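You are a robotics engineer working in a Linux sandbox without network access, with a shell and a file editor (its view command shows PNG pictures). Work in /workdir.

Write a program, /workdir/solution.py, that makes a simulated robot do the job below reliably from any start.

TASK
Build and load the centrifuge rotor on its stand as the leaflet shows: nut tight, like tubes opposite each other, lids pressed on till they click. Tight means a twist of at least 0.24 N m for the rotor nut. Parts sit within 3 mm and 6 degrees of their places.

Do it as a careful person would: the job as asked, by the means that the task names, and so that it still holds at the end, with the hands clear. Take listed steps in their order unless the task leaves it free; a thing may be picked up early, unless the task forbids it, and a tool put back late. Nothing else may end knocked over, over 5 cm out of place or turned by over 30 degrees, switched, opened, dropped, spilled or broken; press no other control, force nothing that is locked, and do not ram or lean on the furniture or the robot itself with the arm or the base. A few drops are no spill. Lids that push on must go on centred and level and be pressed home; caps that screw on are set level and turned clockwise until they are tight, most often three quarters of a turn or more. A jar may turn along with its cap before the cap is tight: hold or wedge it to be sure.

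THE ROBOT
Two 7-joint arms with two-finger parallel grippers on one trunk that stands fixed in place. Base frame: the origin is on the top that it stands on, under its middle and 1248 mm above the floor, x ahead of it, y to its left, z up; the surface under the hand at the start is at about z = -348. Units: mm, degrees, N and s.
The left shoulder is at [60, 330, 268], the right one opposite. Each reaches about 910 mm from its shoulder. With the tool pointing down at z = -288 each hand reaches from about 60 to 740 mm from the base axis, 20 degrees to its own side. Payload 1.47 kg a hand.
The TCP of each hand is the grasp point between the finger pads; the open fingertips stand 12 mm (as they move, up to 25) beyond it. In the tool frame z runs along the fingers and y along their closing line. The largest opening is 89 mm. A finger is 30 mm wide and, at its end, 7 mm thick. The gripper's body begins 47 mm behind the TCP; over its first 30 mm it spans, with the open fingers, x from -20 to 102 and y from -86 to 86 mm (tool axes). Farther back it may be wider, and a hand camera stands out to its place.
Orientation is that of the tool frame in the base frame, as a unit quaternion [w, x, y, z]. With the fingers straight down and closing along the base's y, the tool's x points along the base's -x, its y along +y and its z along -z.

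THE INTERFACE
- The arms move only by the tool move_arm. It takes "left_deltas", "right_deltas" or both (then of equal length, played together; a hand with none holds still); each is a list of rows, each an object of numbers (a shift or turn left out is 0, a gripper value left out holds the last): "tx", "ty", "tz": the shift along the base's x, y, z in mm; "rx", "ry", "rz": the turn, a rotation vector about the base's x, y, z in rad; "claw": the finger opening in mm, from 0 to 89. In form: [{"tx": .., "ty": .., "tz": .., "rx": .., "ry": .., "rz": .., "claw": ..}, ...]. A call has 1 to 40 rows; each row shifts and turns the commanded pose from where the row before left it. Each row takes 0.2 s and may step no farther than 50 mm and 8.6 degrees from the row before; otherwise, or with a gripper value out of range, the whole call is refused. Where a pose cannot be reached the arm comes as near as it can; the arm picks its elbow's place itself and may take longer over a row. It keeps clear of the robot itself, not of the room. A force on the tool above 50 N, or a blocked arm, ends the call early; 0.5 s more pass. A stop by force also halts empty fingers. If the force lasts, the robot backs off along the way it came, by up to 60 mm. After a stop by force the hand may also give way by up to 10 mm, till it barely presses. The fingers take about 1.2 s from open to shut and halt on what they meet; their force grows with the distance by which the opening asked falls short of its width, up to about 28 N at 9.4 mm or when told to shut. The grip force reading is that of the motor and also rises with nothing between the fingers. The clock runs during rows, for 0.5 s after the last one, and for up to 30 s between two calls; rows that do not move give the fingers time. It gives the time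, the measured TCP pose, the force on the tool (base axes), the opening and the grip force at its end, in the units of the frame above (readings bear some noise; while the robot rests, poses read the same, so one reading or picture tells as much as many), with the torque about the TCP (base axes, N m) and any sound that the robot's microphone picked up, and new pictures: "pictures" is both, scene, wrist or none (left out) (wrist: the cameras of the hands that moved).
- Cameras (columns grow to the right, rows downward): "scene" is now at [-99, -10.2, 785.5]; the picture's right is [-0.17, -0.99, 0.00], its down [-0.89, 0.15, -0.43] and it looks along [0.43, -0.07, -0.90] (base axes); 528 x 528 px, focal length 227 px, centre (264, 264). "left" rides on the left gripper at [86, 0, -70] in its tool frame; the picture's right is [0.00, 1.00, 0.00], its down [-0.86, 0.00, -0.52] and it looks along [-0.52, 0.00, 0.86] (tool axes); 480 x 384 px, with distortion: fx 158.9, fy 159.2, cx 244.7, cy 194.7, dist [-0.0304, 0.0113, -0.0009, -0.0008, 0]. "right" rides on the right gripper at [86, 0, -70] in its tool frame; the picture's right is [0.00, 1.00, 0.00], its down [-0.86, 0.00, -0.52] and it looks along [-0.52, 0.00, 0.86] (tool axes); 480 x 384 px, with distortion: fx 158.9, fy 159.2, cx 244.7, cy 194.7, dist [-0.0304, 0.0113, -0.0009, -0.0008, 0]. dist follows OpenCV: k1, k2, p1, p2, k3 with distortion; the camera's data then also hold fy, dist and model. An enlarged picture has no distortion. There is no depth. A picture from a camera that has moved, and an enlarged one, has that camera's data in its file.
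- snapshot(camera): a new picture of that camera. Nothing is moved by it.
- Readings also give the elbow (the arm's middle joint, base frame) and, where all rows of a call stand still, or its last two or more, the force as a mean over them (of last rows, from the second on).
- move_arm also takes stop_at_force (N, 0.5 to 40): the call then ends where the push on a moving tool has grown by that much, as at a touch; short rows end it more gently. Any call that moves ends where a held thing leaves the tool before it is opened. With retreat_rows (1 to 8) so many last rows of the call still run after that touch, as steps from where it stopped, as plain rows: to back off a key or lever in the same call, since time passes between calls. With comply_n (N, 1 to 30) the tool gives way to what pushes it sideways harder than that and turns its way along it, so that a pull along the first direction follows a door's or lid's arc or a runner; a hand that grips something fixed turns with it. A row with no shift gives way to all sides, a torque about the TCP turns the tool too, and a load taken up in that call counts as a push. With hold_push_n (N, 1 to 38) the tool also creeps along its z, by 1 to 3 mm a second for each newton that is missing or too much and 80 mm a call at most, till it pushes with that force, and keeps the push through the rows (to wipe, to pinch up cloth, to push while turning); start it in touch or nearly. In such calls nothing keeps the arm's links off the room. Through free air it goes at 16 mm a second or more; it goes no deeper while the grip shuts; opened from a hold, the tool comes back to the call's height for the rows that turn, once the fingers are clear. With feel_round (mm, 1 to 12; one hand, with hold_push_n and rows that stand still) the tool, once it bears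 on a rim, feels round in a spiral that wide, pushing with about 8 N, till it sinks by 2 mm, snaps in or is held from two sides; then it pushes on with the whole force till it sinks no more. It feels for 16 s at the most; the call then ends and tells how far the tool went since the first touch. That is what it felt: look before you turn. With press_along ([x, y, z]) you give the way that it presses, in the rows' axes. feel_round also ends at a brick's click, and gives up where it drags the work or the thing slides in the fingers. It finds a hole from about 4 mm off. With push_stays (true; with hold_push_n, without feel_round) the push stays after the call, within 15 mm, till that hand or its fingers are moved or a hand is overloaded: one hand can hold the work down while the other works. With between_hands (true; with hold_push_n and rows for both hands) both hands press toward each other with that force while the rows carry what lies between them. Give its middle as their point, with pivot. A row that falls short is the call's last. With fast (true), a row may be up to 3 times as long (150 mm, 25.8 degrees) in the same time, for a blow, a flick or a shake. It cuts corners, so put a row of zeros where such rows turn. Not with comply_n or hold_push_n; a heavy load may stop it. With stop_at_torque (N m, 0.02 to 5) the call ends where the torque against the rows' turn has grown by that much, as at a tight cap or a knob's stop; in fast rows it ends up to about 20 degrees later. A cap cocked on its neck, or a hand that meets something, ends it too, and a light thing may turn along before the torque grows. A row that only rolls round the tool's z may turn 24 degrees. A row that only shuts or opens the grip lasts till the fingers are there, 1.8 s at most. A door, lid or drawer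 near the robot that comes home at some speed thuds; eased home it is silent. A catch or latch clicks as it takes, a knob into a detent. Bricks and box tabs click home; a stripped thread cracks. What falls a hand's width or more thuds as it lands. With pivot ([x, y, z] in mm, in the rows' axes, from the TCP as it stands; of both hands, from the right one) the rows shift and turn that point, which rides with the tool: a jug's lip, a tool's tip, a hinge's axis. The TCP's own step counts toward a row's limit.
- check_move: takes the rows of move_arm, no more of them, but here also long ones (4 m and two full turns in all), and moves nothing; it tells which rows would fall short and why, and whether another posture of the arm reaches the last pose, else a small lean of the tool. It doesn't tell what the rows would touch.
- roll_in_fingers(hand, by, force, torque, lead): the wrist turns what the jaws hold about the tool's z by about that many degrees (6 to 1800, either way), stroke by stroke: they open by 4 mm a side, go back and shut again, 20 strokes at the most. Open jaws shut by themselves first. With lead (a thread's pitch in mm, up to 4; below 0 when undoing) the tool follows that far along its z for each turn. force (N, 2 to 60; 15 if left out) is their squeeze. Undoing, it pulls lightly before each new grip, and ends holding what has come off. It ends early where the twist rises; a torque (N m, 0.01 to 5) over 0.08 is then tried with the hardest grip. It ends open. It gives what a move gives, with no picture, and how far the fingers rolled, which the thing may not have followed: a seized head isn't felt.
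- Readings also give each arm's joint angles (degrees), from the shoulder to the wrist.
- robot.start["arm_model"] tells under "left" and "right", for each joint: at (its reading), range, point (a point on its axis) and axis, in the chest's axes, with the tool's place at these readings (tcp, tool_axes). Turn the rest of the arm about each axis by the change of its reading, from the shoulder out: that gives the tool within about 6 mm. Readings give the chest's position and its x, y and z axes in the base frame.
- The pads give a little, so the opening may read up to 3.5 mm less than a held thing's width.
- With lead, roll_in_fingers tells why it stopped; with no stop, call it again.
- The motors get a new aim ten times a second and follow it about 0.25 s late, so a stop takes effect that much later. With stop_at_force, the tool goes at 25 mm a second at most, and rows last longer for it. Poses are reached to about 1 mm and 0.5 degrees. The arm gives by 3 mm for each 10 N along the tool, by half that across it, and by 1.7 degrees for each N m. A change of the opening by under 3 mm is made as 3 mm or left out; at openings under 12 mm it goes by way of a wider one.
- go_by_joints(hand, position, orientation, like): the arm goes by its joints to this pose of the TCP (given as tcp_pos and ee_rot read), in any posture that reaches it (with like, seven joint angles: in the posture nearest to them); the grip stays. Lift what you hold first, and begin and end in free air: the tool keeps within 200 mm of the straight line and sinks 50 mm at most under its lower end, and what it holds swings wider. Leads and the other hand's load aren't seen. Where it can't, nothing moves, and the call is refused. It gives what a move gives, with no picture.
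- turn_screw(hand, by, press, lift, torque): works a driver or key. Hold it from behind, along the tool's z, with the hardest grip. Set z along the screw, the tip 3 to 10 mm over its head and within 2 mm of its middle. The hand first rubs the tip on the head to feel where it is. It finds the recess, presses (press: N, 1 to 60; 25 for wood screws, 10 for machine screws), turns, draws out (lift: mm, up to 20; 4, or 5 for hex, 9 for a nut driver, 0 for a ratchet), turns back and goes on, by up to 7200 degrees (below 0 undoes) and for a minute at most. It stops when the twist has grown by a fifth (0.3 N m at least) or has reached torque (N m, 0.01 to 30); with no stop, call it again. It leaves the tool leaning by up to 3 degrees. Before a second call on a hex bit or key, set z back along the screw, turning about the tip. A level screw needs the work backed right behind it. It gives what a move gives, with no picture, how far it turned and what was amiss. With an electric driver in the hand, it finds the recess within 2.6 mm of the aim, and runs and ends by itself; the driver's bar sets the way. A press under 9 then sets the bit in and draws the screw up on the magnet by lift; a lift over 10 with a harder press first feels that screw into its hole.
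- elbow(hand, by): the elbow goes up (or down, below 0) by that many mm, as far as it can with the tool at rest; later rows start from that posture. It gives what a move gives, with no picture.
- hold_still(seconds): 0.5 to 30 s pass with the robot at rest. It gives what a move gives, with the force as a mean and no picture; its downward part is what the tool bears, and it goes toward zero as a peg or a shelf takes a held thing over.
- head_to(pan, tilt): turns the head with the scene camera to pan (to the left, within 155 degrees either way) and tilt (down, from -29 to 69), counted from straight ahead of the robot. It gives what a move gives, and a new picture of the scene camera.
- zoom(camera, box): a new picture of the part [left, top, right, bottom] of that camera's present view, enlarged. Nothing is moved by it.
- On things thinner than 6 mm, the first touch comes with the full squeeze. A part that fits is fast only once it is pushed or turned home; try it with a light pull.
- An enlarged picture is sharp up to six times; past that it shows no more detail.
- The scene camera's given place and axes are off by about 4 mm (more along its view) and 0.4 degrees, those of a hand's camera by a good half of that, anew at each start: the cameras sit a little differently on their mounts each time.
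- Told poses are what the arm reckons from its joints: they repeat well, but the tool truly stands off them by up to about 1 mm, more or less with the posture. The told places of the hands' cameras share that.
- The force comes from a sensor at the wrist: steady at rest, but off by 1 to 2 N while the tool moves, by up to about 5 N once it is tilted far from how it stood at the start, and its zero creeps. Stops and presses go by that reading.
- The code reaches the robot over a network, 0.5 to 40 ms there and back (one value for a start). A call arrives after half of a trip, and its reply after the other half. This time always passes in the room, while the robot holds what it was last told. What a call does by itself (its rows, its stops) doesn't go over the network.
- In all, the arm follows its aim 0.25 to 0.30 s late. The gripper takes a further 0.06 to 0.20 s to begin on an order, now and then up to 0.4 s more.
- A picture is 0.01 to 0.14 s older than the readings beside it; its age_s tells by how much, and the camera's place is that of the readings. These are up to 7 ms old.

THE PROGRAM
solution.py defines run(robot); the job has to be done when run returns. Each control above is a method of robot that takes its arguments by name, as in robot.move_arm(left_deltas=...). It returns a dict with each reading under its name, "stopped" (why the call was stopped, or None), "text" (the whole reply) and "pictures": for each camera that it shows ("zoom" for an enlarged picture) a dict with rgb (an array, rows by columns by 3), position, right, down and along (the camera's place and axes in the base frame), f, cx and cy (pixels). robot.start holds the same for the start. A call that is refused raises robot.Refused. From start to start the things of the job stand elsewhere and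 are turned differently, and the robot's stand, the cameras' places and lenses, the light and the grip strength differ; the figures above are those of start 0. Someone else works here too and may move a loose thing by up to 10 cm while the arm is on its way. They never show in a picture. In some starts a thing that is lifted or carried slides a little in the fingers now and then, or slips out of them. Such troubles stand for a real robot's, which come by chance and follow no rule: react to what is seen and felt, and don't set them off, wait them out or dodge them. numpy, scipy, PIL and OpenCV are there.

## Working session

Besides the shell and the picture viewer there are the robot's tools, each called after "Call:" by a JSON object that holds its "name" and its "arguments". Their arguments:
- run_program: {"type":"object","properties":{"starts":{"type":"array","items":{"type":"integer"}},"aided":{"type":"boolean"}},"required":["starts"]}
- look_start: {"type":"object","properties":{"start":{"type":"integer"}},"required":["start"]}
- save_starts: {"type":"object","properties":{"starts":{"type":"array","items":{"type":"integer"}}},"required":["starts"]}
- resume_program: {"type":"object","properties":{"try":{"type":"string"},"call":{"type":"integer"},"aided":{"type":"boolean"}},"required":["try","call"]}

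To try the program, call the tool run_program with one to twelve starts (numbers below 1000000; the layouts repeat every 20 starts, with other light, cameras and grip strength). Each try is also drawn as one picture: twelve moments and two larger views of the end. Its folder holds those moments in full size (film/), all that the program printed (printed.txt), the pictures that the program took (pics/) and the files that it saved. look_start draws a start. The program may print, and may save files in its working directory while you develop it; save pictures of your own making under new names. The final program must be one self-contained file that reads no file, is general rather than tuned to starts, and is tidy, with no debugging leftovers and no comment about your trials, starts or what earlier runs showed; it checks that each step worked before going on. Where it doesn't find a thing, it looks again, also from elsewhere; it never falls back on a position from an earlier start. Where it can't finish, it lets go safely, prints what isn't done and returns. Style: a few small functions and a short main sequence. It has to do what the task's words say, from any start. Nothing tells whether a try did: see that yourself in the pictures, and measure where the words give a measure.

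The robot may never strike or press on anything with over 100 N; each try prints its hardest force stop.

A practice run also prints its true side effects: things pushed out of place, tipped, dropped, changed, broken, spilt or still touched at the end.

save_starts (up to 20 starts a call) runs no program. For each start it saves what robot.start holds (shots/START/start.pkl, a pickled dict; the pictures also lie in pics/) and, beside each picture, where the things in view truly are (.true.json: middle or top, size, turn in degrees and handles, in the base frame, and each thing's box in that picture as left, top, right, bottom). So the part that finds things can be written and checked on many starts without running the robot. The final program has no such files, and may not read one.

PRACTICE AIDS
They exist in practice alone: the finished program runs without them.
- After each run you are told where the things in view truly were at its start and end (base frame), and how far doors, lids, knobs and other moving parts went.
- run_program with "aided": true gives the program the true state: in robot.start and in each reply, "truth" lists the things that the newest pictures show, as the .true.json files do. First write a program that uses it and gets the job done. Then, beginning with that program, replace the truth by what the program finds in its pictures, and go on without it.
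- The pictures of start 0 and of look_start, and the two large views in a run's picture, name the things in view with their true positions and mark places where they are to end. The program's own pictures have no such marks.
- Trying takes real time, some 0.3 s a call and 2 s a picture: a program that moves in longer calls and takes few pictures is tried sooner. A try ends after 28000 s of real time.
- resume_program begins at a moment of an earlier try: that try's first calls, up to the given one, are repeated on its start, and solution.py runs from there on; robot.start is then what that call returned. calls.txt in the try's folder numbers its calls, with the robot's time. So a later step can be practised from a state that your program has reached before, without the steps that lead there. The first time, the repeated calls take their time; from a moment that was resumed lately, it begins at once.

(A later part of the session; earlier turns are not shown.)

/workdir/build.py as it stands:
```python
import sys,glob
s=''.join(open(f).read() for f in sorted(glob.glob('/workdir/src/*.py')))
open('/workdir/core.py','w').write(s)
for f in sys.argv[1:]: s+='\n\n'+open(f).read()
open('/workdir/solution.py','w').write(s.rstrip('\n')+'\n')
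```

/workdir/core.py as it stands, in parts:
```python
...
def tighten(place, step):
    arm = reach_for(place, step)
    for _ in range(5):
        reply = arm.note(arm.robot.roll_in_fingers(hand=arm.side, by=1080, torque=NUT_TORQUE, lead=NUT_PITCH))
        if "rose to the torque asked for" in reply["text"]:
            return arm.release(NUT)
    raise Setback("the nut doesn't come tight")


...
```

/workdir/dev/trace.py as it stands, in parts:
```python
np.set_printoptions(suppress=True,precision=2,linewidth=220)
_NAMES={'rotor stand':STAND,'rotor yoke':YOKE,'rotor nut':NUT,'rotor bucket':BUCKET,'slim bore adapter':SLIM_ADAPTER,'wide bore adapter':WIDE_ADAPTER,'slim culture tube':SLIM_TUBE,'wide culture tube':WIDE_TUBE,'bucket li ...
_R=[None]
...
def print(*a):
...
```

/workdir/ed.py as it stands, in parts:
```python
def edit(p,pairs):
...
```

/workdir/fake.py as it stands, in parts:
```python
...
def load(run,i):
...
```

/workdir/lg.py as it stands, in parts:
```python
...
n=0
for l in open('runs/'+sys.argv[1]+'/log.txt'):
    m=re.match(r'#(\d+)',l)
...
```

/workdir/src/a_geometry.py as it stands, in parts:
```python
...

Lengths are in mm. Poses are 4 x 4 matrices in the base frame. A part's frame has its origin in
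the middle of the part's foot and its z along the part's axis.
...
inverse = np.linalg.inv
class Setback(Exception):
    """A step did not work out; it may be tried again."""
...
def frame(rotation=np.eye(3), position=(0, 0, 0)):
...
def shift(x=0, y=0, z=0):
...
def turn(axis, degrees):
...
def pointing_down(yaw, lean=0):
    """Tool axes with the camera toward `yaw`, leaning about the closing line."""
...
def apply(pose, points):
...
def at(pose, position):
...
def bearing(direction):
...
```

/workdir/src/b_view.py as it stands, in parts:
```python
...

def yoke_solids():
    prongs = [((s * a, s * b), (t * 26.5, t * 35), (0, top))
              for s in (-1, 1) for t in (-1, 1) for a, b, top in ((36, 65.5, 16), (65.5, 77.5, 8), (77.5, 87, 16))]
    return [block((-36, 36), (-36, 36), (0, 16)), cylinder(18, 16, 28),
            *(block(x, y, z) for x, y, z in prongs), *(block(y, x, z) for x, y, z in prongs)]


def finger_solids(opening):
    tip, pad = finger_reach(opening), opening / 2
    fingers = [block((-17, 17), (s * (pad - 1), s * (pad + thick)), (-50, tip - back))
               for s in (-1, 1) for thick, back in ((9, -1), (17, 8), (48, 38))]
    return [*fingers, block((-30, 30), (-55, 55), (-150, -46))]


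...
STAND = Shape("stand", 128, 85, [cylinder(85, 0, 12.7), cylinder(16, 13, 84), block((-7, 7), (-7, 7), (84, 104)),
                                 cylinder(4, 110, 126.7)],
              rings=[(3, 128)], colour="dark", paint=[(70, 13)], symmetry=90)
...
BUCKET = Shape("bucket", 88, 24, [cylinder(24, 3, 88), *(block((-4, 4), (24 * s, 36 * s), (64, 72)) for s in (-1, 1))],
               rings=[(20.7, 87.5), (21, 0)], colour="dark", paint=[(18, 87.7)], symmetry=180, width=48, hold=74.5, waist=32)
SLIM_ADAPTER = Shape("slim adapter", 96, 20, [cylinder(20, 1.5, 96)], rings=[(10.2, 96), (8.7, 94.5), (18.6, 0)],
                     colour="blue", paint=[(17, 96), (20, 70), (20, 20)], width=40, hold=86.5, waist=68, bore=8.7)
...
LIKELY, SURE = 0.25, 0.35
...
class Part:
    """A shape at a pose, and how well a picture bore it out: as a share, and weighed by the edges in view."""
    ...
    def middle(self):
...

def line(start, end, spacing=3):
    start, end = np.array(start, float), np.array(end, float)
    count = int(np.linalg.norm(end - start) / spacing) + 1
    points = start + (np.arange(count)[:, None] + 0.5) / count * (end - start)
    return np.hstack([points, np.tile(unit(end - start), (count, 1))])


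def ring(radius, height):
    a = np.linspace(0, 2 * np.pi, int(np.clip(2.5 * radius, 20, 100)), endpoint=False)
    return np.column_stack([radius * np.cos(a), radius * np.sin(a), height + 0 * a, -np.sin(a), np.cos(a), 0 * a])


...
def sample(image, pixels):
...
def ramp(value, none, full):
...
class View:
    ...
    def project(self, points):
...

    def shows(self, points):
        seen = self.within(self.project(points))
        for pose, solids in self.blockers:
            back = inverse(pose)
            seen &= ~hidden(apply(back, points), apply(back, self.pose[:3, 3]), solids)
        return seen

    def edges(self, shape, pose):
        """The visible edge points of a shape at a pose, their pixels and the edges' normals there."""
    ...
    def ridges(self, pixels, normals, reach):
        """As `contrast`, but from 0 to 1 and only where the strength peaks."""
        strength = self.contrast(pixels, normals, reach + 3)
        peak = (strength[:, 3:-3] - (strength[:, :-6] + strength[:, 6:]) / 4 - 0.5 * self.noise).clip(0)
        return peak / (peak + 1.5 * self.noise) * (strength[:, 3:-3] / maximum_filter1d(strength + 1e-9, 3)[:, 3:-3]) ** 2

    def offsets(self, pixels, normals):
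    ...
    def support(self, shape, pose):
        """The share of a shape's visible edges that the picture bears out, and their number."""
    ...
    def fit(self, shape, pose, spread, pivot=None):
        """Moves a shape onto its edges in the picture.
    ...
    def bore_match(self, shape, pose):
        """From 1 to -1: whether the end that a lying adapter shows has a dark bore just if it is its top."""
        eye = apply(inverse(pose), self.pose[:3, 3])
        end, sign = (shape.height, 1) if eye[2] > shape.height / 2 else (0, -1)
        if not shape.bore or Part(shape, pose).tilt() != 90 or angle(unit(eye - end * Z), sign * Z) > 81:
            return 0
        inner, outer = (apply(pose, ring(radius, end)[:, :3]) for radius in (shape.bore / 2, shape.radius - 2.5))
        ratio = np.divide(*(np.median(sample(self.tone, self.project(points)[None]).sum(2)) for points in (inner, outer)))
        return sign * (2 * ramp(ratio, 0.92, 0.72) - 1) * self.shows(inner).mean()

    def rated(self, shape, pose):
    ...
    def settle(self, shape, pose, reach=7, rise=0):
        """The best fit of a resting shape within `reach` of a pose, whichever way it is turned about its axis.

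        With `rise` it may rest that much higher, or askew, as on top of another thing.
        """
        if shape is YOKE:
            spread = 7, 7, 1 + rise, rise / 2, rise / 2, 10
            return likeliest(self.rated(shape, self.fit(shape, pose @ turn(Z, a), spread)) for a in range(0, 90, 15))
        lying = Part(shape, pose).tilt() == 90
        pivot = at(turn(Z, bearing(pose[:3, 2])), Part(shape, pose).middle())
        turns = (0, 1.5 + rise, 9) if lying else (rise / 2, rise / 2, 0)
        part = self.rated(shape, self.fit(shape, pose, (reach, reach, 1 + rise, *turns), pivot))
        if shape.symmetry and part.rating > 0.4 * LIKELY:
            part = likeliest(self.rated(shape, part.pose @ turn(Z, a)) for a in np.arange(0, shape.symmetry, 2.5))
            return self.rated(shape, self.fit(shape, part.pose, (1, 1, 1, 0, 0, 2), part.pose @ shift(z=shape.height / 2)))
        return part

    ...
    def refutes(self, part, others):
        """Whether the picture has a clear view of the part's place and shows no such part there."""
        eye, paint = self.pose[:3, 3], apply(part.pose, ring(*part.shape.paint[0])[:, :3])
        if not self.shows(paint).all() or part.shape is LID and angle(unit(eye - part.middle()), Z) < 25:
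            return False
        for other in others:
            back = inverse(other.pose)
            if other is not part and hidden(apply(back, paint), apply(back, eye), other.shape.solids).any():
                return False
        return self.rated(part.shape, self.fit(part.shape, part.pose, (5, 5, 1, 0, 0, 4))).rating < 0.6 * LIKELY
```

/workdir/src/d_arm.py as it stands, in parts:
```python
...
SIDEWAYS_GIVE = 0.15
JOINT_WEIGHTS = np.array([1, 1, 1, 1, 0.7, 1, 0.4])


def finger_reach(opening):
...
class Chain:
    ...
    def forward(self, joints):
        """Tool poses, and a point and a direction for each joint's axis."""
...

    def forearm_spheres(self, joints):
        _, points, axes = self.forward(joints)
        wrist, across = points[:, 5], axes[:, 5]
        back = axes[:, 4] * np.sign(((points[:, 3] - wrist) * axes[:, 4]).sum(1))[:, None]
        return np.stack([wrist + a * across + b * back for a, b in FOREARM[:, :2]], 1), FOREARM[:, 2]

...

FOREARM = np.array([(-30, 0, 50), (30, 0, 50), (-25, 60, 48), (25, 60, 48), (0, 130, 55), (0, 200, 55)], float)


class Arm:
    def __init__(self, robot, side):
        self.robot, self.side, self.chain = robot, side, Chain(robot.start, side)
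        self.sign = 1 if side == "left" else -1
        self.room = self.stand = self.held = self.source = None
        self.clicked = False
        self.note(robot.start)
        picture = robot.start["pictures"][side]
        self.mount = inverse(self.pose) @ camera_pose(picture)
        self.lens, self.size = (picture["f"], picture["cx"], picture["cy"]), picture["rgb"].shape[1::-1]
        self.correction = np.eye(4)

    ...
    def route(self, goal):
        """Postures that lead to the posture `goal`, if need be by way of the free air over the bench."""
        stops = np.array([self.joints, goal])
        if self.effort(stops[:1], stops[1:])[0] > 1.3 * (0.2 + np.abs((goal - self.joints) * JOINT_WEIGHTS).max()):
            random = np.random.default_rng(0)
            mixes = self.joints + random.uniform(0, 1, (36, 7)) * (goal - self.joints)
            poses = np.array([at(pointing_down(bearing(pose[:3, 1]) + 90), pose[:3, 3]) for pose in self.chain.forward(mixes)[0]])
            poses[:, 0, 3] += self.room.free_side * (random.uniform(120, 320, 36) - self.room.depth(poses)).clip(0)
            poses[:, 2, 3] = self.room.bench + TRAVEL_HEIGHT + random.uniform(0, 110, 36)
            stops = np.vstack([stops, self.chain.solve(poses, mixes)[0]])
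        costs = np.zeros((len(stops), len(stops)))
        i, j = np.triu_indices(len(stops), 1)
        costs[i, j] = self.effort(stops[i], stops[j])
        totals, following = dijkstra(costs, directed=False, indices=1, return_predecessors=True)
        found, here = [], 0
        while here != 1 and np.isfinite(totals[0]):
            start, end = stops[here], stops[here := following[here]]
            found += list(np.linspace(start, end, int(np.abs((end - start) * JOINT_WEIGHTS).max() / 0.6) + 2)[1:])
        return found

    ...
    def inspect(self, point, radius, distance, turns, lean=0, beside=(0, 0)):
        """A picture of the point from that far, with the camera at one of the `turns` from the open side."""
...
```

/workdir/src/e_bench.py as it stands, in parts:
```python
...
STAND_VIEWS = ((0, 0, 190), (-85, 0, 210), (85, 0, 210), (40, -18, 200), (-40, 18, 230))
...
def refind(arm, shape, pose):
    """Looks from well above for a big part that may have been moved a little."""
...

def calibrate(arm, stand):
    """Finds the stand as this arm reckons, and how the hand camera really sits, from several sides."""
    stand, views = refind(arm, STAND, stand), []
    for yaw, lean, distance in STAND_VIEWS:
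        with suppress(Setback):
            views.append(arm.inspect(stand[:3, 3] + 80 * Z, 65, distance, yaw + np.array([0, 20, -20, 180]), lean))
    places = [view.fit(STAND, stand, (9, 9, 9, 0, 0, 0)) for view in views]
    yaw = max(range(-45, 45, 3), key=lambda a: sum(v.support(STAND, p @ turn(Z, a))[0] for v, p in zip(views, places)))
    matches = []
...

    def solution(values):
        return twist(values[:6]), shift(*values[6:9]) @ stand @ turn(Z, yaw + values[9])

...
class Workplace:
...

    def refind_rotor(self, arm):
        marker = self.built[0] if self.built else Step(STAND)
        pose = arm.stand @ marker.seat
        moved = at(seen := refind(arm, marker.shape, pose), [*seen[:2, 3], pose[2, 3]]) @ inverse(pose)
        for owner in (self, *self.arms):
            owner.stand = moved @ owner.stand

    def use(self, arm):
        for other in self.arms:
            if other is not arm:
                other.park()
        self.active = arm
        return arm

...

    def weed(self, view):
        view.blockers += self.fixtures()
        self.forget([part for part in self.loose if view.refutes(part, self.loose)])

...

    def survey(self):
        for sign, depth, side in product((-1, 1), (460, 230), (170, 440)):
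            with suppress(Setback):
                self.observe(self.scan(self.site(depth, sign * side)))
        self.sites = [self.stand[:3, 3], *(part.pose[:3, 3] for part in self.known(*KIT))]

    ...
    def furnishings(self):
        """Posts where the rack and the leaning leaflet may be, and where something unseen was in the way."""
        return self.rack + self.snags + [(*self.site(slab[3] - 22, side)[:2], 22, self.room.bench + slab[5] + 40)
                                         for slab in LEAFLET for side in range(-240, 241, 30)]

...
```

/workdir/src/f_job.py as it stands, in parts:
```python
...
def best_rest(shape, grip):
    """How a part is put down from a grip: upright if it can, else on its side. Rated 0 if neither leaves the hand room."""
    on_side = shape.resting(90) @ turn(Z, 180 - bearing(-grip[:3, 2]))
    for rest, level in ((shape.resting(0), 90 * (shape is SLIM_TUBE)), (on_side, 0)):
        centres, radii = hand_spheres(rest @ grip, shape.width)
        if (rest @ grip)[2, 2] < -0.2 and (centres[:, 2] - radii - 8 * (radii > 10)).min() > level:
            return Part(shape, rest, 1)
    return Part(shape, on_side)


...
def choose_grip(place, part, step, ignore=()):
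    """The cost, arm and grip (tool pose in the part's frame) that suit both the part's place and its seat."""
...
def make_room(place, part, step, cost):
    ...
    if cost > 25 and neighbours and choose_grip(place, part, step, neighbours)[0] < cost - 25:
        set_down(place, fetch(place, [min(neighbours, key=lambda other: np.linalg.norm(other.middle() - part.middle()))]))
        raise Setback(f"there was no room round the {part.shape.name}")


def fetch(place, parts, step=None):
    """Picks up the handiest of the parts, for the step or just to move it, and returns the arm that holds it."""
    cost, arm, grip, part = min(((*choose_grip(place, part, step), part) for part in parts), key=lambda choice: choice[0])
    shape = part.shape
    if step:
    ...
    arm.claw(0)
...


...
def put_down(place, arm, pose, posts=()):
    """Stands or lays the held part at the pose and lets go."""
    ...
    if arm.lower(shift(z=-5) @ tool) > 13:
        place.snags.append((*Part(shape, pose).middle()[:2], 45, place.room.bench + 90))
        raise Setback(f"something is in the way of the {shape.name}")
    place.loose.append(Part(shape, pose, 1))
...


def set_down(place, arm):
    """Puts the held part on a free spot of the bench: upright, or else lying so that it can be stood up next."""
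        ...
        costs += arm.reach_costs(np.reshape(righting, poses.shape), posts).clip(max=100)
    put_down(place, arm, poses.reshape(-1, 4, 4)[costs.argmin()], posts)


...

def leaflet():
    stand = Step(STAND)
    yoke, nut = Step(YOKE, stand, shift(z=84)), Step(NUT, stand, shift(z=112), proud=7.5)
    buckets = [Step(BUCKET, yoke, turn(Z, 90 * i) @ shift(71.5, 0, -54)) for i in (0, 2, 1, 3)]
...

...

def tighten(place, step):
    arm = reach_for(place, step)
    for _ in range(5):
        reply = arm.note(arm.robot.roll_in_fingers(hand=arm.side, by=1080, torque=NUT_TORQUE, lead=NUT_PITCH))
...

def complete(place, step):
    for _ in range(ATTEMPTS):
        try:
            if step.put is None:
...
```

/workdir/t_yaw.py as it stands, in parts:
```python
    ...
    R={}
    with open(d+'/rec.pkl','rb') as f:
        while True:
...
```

```bash
cd /workdir && cat > chk.py <<'E'
"""chk.py NNN : per start: snaps, nut stop, setbacks, last lid truths"""
import sys,glob,re,pickle,os
for d in sorted(glob.glob(f'runs/{sys.argv[1]}_*')):
    t=open(d+'/log.txt').read()
    sb=[re.sub(r'\[.*','',l.replace('!! ','').replace('the ',''))[:60] for l in t.split('\n') if '!!' in l]
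    lids={}
    with open(d+'/rec.pkl','rb') as f:
        while True:
            try: r=pickle.load(f)
            except EOFError: break
            for x in r['truth'] or []:
                if x['name']=='bucket lid' and (abs(x['centre'][2]+209)<8 or abs(x['centre'][2]-139)<8): lids[tuple(round(c/30) for c in x['centre'][:2])]=(x['centre'][2],x['tilt'])
    print(d[5:],'snaps',t.count('snap'),'tight',t.count('rose to the torque'),'thud',t.count('thud'),'refused',t.count('refused'),'lids',list(lids.values()),sb)
E
python3 chk.py 027
```

```text
027_start100 snaps 4 tight 1 thud 0 refused 0 lids [(-210.0, 0)] ['#509 slim tube is not where it was']
027_start101 snaps 4 tight 1 thud 0 refused 0 lids [(139.0, 0), (139.0, 0)] []
027_start102 snaps 4 tight 1 thud 0 refused 1 lids [(-209.0, 0), (-209.0, 0), (-209.0, 0)] []
027_start103 snaps 4 tight 1 thud 1 refused 2 lids [(-209.0, 0), (-209.0, 0), (-209.0, 0)] ['#324 bucket is not where it was', '#344 right arm finds no way to ', '#363 bucket slipped out of fingers']
027_start104 snaps 4 tight 1 thud 0 refused 7 lids [(-209.0, 0), (-210.0, 0)] ['#256 bucket is turned']
027_start105 snaps 4 tight 1 thud 0 refused 0 lids [(-209.0, 0)] ['#255 bucket is not where it was', '#352 bucket is turned']
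027_start106 snaps 4 tight 1 thud 0 refused 1 lids [(-209.0, 0)] ['#683 lid is not where it was']
027_start107 snaps 4 tight 1 thud 0 refused 0 lids [(-209.0, 0)] ['#224 bucket is not where it was']
027_start108 snaps 4 tight 1 thud 0 refused 2 lids [(-209.0, 0)] ['#331 bucket is not where it was']
027_start109 snaps 4 tight 1 thud 0 refused 1 lids [(-209.0, 0), (-209.0, 0)] []
027_start110 snaps 4 tight 1 thud 1 refused 1 lids [(-209.0, 0)] ['#361 slim adapter slipped out of fingers', '#429 left arm finds no way to ', '#429 left arm finds no way to ', '#469 there was no room round slim adapter', '#483 lid is not where it was', '#496 something is in way of fingers at slim adapter']
027_start111 snaps 4 tight 1 thud 0 refused 1 lids [(-209.0, 0), (-210.0, 0)] []
```

View /workdir/runs/027_start106/film.png

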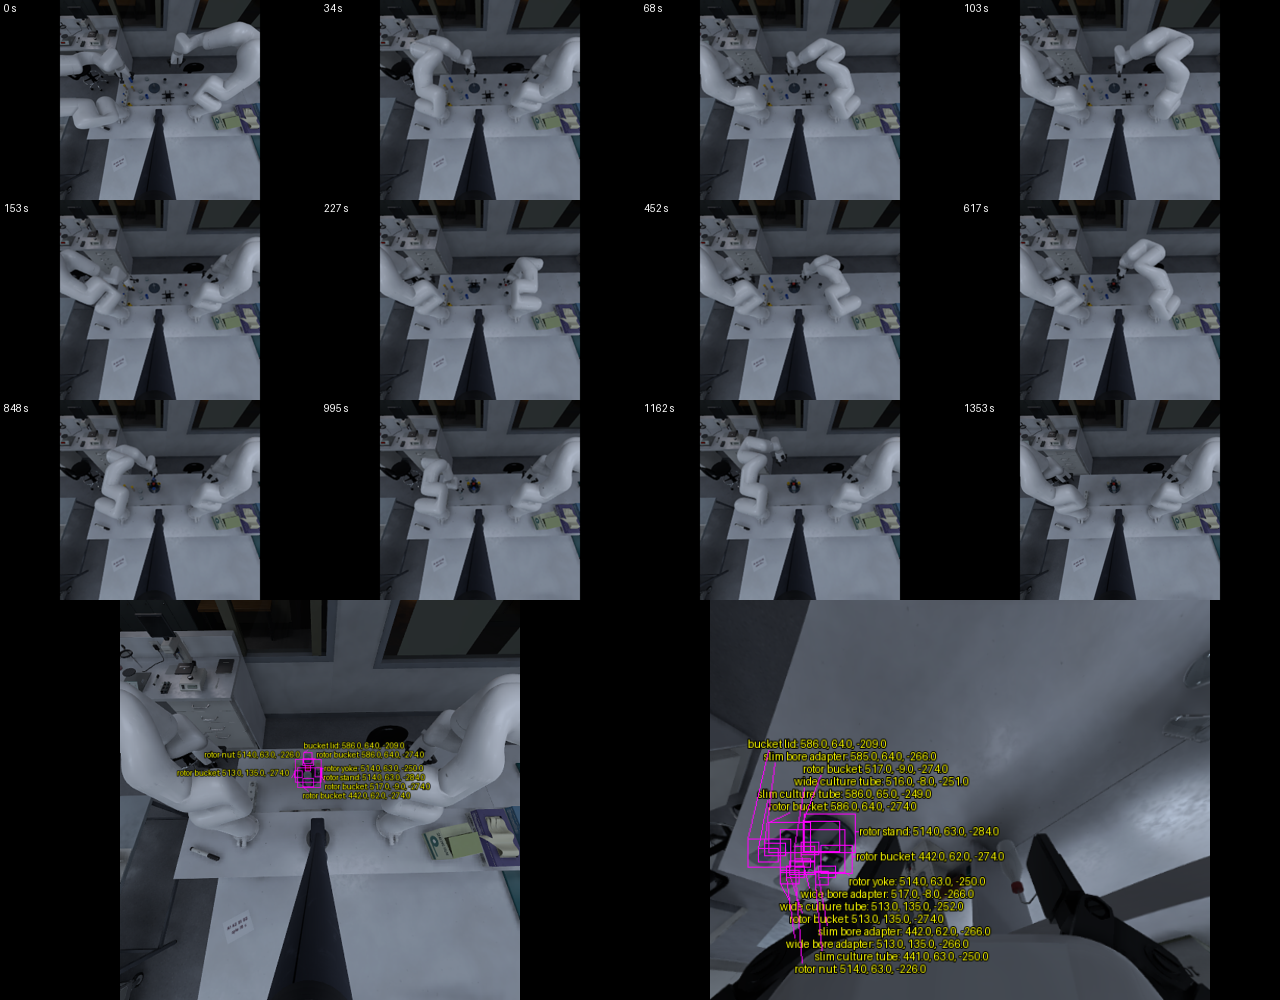

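```bash
cd /workdir && cp -r src src_v2 && python3 build.py && (python3 -m pyflakes solution.py; python3 -m pycodestyle --max-line-length=120 solution.py; python3 -m ruff --version) 2>&1 | head; awk 'length>120{print FILENAME": "FNR": "length}' src/*.py; grep -n -B3 -A1 '^# -----' solution.py | cut -c1-80; python3 - <<'E'
import ast
t=ast.parse(open('solution.py').read())
names={}
for n in ast.walk(t):
    if isinstance(n,ast.FunctionDef):
        names[n.name]=(n.end_lineno-n.lineno+1,bool(ast.get_docstring(n)))
src=open('solution.py').read()
import re
print('unused',[k for k in names if len(re.findall(r'\b'+k+r'\b',src))<2])
print('long',[(k,v[0]) for k,v in names.items() if v[0]>20])
print('nodoc',[(k,v[0]) for k,v in names.items() if not v[1] and v[0]>4])
consts=[x.id for n in t.body if isinstance(n,ast.Assign) for tg in n.targets for x in ast.walk(tg) if isinstance(x,ast.Name)]
print('unused const',[k for k in consts if len(re.findall(r'\b'+k+r'\b',src))<2])
imps=[a.asname or a.name for n in t.body if isinstance(n,(ast.Import,ast.ImportFrom)) for a in n.names]
print('unused imp',[k for k in imps if len(re.findall(r'\b'+k+r'\b',src))<2])
E
```

```text
python3.13: No module named pyflakes
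python3.13: No module named pycodestyle
python3.13: No module named ruff
src/b_view.py: 65: 125
src/b_view.py: 266: 122
src/b_view.py: 383: 122
src/b_view.py: 405: 123
src/d_arm.py: 251: 130
src/f_job.py: 18: 123
src/f_job.py: 106: 122
src/f_job.py: 112: 122
27-    """The job can't be finished."""
28-
29-
30:# ---------------------------------------------------------------- poses
31-
--
85-    return goal @ turn(Z, round(yaw / symmetry) * symmetry if symmetry else y
86-
87-
88:# ---------------------------------------------------------------- the parts'
89-
--
269-    return (np.minimum(leave, nearest + half) - np.maximum(enter, nearest - 
270-
271-
272:# ---------------------------------------------------------------- pictures
273-
--
510-                return False
511-        return self.rated(part.shape, self.fit(part.shape, part.pose, (5, 5,
512-
513:# ---------------------------------------------------------------- the arms
514-
--
846-            self.travel(self.easiest([at(pointing_down(yaw), place) for yaw 
847-
848-
849:# ---------------------------------------------------------------- finding t
850-
--
1114-        return spots[best], dislike[best]
1115-
1116-
1117:# ---------------------------------------------------------------- picking 
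1118-
--
1300-        arm.release(arm.held.shape)
1301-
1302-
1303:# ---------------------------------------------------------------- the job
1304-
unused ['run']
long [('calibrate', 31), ('approach', 24), ('fetch', 21), ('fit', 25)]
nodoc [('yoke_solids', 5), ('finger_solids', 5), ('line', 5), ('leaflet', 9), ('tighten', 7), ('complete', 12), ('run', 15), ('__init__', 7), ('shows', 6), ('forearm_spheres', 5), ('misfit', 7), ('refind_rotor', 6), ('use', 6), ('survey', 5)]
unused const []
unused imp []
```

```bash
cd /workdir && python3 lg.py 027_start110 340 600; python3 lg.py 027_start103 300 480
```

```text
#341 lower_into_seat (right [bucket] 399,10,-319) -> short 0.7
#345 measure (right [bucket] (4 4 6)) -> <400,11,-320 r0.61> nominal 399,10,-319
== step 6 slim adapter at call 345
#358 approach (right <420,190,-349 r0.60> 0,0,110/180) -> <419,191,-349 r0.58>
#361  go_by_joints: heard: thud | stopped (right hand): the held thing left the tool; the commanded pose is now the measured one
#361 !! the slim adapter slipped out of the fingers
#370 suspects ( slim adapter) -> (<463,82,-329/90@100 r0.56> <458,121,-349 r0.29> <461,116,-253/180 r0.29> <448,158,-253/180 r0.22> <452,161,-349 r0.21> <465,95,-253/180 
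#384 examine (<463,82,-329/90@100 r0.56>) (<421,113,-349 r0.61> <508,112,-349 r0.55> <443,179,-328/90@-76 r0.70>)
#397 approach (left <365,289,-349 r0.58> 0,0,110/180) -> <366,288,-348 r0.61>
#406 look_at_held (left) <0,-0,109/180 r0.75>
#407 measure (left [bucket] (5 5 0.70)) -> <319,-53,-319 r0.66> nominal 319,-54,-319
#411 lower_into_seat (left [slim adapter] 319,-53,-315) -> short 0.8
#415 measure (left [slim adapter] (4 4 6)) -> <320,-54,-314 r0.70> nominal 319,-53,-315
== step 7 slim adapter at call 415
#427 approach (left <421,113,-349 r0.61> 0,0,110/180) -> <418,115,-348 r0.46>
#429 !! the left arm finds no way to [ 548. -237. -239.]
#429 !! the left arm finds no way to [ 548. -237. -239.]
#435 look_at_held (left) <-2,0,109/179 r0.73>
#439 put_down (left 418,115,-348) 
#456 approach (right <418,115,-348 r1.00> 0,0,110/180) -> <419,115,-349 r0.47>
#465 look_at_held (right) <0,-1,110/180 r0.83>
#469 put_down (right 548,-236,-349 ) 
#469 !! there was no room round the slim adapter
#483 !! the lid is not where it was
#496 !! something is in the way of the fingers at the slim adapter
#514 approach (right <448,180,-328/90@-74 r0.62> 10,0,26/125@-180) -> <450,181,-329/90@-74 r0.63>
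#526 look_at_held (right) <-16,-1,22/125@0 r0.88>
#530 put_down (right 376,-355,-349 ) 
#546 approach (right <376,-355,-349 r1.00> 0,0,110/180) -> <375,-355,-349 r0.67>
#554 look_at_held (right) <2,-2,110/180 r0.74>
#555 measure (right [bucket] (5 5 0.70)) -> <464,-69,-320 r0.65> nominal 463,-69,-320
#559 lower_into_seat (right [slim adapter] 464,-69,-316) -> short 0.8
#563 measure (right [slim adapter] (4 4 6)) -> <464,-69,-315 r0.77> nominal 464,-69,-316
== step 8 wide adapter at call 563
#575 approach (right <548,-236,-349 r1.00> 0,0,110/180) -> <547,-236,-349 r0.63>
#584 look_at_held (right) <2,-0,111/180 r0.79>
#585 measure (right [bucket] (5 5 0.70)) -> <385,-132,-320 r0.58> nominal 385,-132,-320
#589 lower_into_seat (right [wide adapter] 385,-132,-316) -> short 0.2
#593 measure (right [wide adapter] (4 4 6)) -> <384,-132,-315 r0.79> nominal 385,-132,-316
== step 9 wide adapter at call 593
#303 look_at_held (right) <0,1,96/180 r0.59>
#304 measure (right [yoke] (5 5 0.70)) -> <395,-50,-265 r0.45> nominal 394,-50,-264
#308 lower_into_seat (right [bucket] 394,-122,-319) -> short -0.2
#312 measure (right [bucket] (4 4 6)) -> <394,-122,-319 r0.54> nominal 394,-122,-319
== step 5 bucket at call 312
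#324 !! the bucket is not where it was
#337 suspects ( bucket) -> (<156,-596,-348 r0.44> <147,-615,-260/180 r0.13> <169,-571,-348 r0.12>)
#344 !! the right arm finds no way to [ 53. -595. -133.]
#344 examine (<156,-596,-348 r0.44>) (<158,-593,-350 r0.46>)
#359 approach (right <158,-593,-350 r0.46> 0,0,101/150@45) -> <159,-594,-348 r0.45>
#363  go_by_joints: heard: thud | stopped (right hand): the held thing left the tool; the commanded pose is now the measured one
#363 !! the bucket slipped out of the fingers
#374 suspects ( bucket) -> (<189,-646,-324/90@-60 r0.22> <99,-494,-324/90@90 r0.16> <207,-689,-348 r0.15> <97,-363,-324/90@-90 r0.14> <104,-749,-324/90@-90 r0.11>)
#389 examine (<189,-646,-324/90@-60 r0.22>) (<186,-638,-325/90@-63 r0.45>)
#403 approach (right <186,-638,-325/90@-63 r0.45> -8,5,39/125@-35) -> <185,-639,-324/90@-63 r0.43>
#416 look_at_held (right) <-27,2,30/125@0 r0.50>
#420 put_down (right 349,-466,-348 ) 
#437 approach (right <349,-466,-348 r1.00> 0,0,97/180) -> <348,-466,-348 r0.54>
#446 look_at_held (right) <-3,0,96/180 r0.54>
#447 measure (right [yoke] (5 5 0.70)) -> <395,-50,-264 r0.41> nominal 394,-50,-264
#452  move_arm: the right tool went since the first touch: [-2.9, 0.7, -5.7] | stopped in row 10 (right hand): it sank and bears again, or is held from two sides; the com
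#452 lower_into_seat (right [bucket] 396,21,-318) -> short 0.4
#456 measure (right [bucket] (4 4 6)) -> <393,22,-318 r0.52> nominal 396,21,-318
== step 6 slim adapter at call 456
#472 approach (left <574,429,-348 r0.54> 0,0,110/180) -> <573,429,-349 r0.58>
```

```bash
cd /workdir && python3 - <<'E'
from ed import edit
edit('src/a_geometry.py',[
('''Lengths are in mm. Poses''','''Every part is found by fitting its shape to the edges in camera pictures. It is picked up, measured in the
fingers, lowered into its seat till it bears, and looked at again before the next one is fetched. A part that
was moved or has fallen is searched for, and stood up again if need be.

Lengths are in mm. Poses'''),
])
edit('src/b_view.py',[
('''               rings=[(20.7, 87.5), (21, 0)], colour="dark", paint=[(18, 87.7)], symmetry=180, width=48, hold=74.5, waist=32)''',
'''               rings=[(20.7, 87.5), (21, 0)],
               colour="dark", paint=[(18, 87.7)], symmetry=180, width=48, hold=74.5, waist=32)'''),
('''def yoke_solids():
''','''def yoke_solids():
    """A square plate with a hub, and four forks whose prongs have a notch for the buckets' trunnions."""
'''),
('''def finger_solids(opening):
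''','''def finger_solids(opening):
    """The fingers and the gripper's body, in the tool frame."""
'''),
('''def line(start, end, spacing=3):
''','''def line(start, end, spacing=3):
    """Points along a line, each followed by the line's direction."""
'''),
('''def ring(radius, height):
''','''def ring(radius, height):
    """Points round a circle about z, each followed by the circle's direction there."""
'''),
('''    def shows(self, points):
''','''    def shows(self, points):
        """Which points are in the picture and not behind a blocker."""
'''),
('''        return peak / (peak + 1.5 * self.noise) * (strength[:, 3:-3] / maximum_filter1d(strength + 1e-9, 3)[:, 3:-3]) ** 2
''','''        sharpness = (strength / maximum_filter1d(strength + 1e-9, 3))[:, 3:-3]
        return peak / (peak + 1.5 * self.noise) * sharpness ** 2
'''),
('''        ratio = np.divide(*(np.median(sample(self.tone, self.project(points)[None]).sum(2)) for points in (inner, outer)))
        return sign * (2 * ramp(ratio, 0.92, 0.72) - 1) * self.shows(inner).mean()''',
'''        middle, rim = (np.median(sample(self.tone, self.project(points)[None]).sum(2)) for points in (inner, outer))
        return sign * (2 * ramp(middle / rim, 0.92, 0.72) - 1) * self.shows(inner).mean()'''),
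('''            return self.rated(shape, self.fit(shape, part.pose, (1, 1, 1, 0, 0, 2), part.pose @ shift(z=shape.height / 2)))
''','''            pivot = part.pose @ shift(z=shape.height / 2)
            return self.rated(shape, self.fit(shape, part.pose, (1, 1, 1, 0, 0, 2), pivot))
'''),
('''.rating < 0.6 * LIKELY
''','''.rating < 0.6 * LIKELY

'''),
])
edit('src/d_arm.py',[
('''JOINT_WEIGHTS = np.array([1, 1, 1, 1, 0.7, 1, 0.4])
''','''JOINT_WEIGHTS = np.array([1, 1, 1, 1, 0.7, 1, 0.4])
FOREARM = np.array([(-30, 0, 50), (30, 0, 50), (-25, 60, 48), (25, 60, 48), (0, 130, 55), (0, 200, 55)], float)
'''),
('''FOREARM = np.array([(-30, 0, 50), (30, 0, 50), (-25, 60, 48), (25, 60, 48), (0, 130, 55), (0, 200, 55)], float)


class Arm:
''','''class Arm:
    """One arm: its last readings, what it holds, its camera, and its moves."""

'''),
('''    def forearm_spheres(self, joints):
''','''    def forearm_spheres(self, joints):
        """Centres and radii of spheres that cover the wrist and the forearm."""
'''),
('''            poses = np.array([at(pointing_down(bearing(pose[:3, 1]) + 90), pose[:3, 3]) for pose in self.chain.forward(mixes)[0]])
''','''            tools = self.chain.forward(mixes)[0]
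            poses = np.array([at(pointing_down(bearing(tool[:3, 1]) + 90), tool[:3, 3]) for tool in tools])
'''),
])
edit('src/e_bench.py',[
(('''def calibrate(arm, stand):''','''    def solution(values):'''),
'''def stand_edges(views, stand):
    """The stand's turn, and for each good view its edge points with their pixels, normals and trust."""
    places = [view.fit(STAND, stand, (9, 9, 9, 0, 0, 0)) for view in views]
    yaw = max(range(-45, 45, 3), key=lambda a: sum(v.support(STAND, p @ turn(Z, a))[0] for v, p in zip(views, places)))
    matches = []
    for view, place in zip(views, places):
        pose = view.fit(STAND, place @ turn(Z, yaw), (3, 3, 3, 0.4, 0.4, 3))
        points, pixels, normals = view.edges(STAND, pose)
        offsets, trust = view.offsets(pixels, normals)
        if view.support(STAND, pose)[0] > LIKELY:
            matches.append((view, apply(inverse(pose), points), pixels + offsets[:, None] * normals, normals, trust))
    return yaw, matches


def calibrate(arm, stand):
    """Finds the stand as this arm reckons, and how the hand camera really sits, from several sides."""
    stand, views = refind(arm, STAND, stand), []
    for yaw, lean, distance in STAND_VIEWS:
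        with suppress(Setback):
            views.append(arm.inspect(stand[:3, 3] + 80 * Z, 65, distance, yaw + np.array([0, 20, -20, 180]), lean))
    yaw, matches = stand_edges(views, stand)
    if len(matches) < 3:
        raise Setback(f"the {arm.side} hand camera doesn't see the stand well")

'''),
('''    def refind_rotor(self, arm):
''','''    def refind_rotor(self, arm):
        """Follows the stand to where it has been moved."""
'''),
('''    def use(self, arm):
''','''    def use(self, arm):
        """Parks the other arm and returns this one."""
'''),
('''    def weed(self, view):
''','''    def weed(self, view):
        """Forgets the parts that a picture shows to be gone."""
'''),
('''    def survey(self):
''','''    def survey(self):
        """Looks over the bench on both sides of the stand."""
'''),
])
edit('src/f_job.py',[
('''    """How a part is put down from a grip: upright if it can, else on its side. Rated 0 if neither leaves the hand room."""''',
 '''    """How a part is put down from a grip: upright, else on its side. Rated 0 if neither leaves the hand room."""'''),
('''        set_down(place, fetch(place, [min(neighbours, key=lambda other: np.linalg.norm(other.middle() - part.middle()))]))
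''','''        nearest = min(neighbours, key=lambda other: np.linalg.norm(other.middle() - part.middle()))
        set_down(place, fetch(place, [nearest]))
'''),
('''    cost, arm, grip, part = min(((*choose_grip(place, part, step), part) for part in parts), key=lambda choice: choice[0])
''','''    choices = [(*choose_grip(place, part, step), part) for part in parts]
    cost, arm, grip, part = min(choices, key=lambda choice: choice[0])
'''),
('''        place.snags.append((*Part(shape, pose).middle()[:2], 45, place.room.bench + 90))
''',''),
('''    put_down(place, arm, poses.reshape(-1, 4, 4)[costs.argmin()], posts)
''','''    pose = poses.reshape(-1, 4, 4)[costs.argmin()]
    try:
        put_down(place, arm, pose, posts)
    except Setback:
        place.snags.append((*Part(shape, pose).middle()[:2], 45, place.room.bench + 90))
        raise
'''),
('''def leaflet():
''','''def leaflet():
    """The leaflet's steps in their order; like adapters and tubes go into opposite buckets."""
'''),
('''def tighten(place, step):
''','''def tighten(place, step):
    """Screws the nut down till the wrist feels the twist asked for."""
'''),
('''def complete(place, step):
''','''def complete(place, step):
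    """Does a step, trying again after each setback."""
'''),
])
edit('src/e_bench.py',[('''and where something unseen was in the way."""''','''and where putting down has failed."""''')])
E
python3 build.py && awk 'length>120{print FILENAME": "FNR": "length}' solution.py; python3 -c "import solution"; grep -n -B3 -A1 '^# -----.*arms' solution.py; export OMP_NUM_THREADS=1 OPENBLAS_NUM_THREADS=1; python3 t_sim.py 027_start100 027_start110 | tail -5; grep -n "open(\|import os\|pickle\|truth" solution.py; wc -l solution.py
```

```text
523-        return self.rated(part.shape, self.fit(part.shape, part.pose, (5, 5, 1, 0, 0, 4))).rating < 0.6 * LIKELY
524-
525-
526:# ---------------------------------------------------------------- the arms
527-
027_start100 legs 202 cpu 39
027_start110 legs 212 cpu 41
573:    def in_the_open(self, part):
1022:        return [spot for spot in spots if apart(spot.pose, self.stand) > 95 and self.room.in_the_open(spot)]
1068:        return self.room.in_the_open(part) and not any(view.covers(other, part) for other in self.known(*KIT))
1536 solution.py
```

```bash
cd /workdir && cp solution.py final_v1.py; md5sum solution.py
```

```text
a2e758cc39163eb1c1316e47be506932  solution.py
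```

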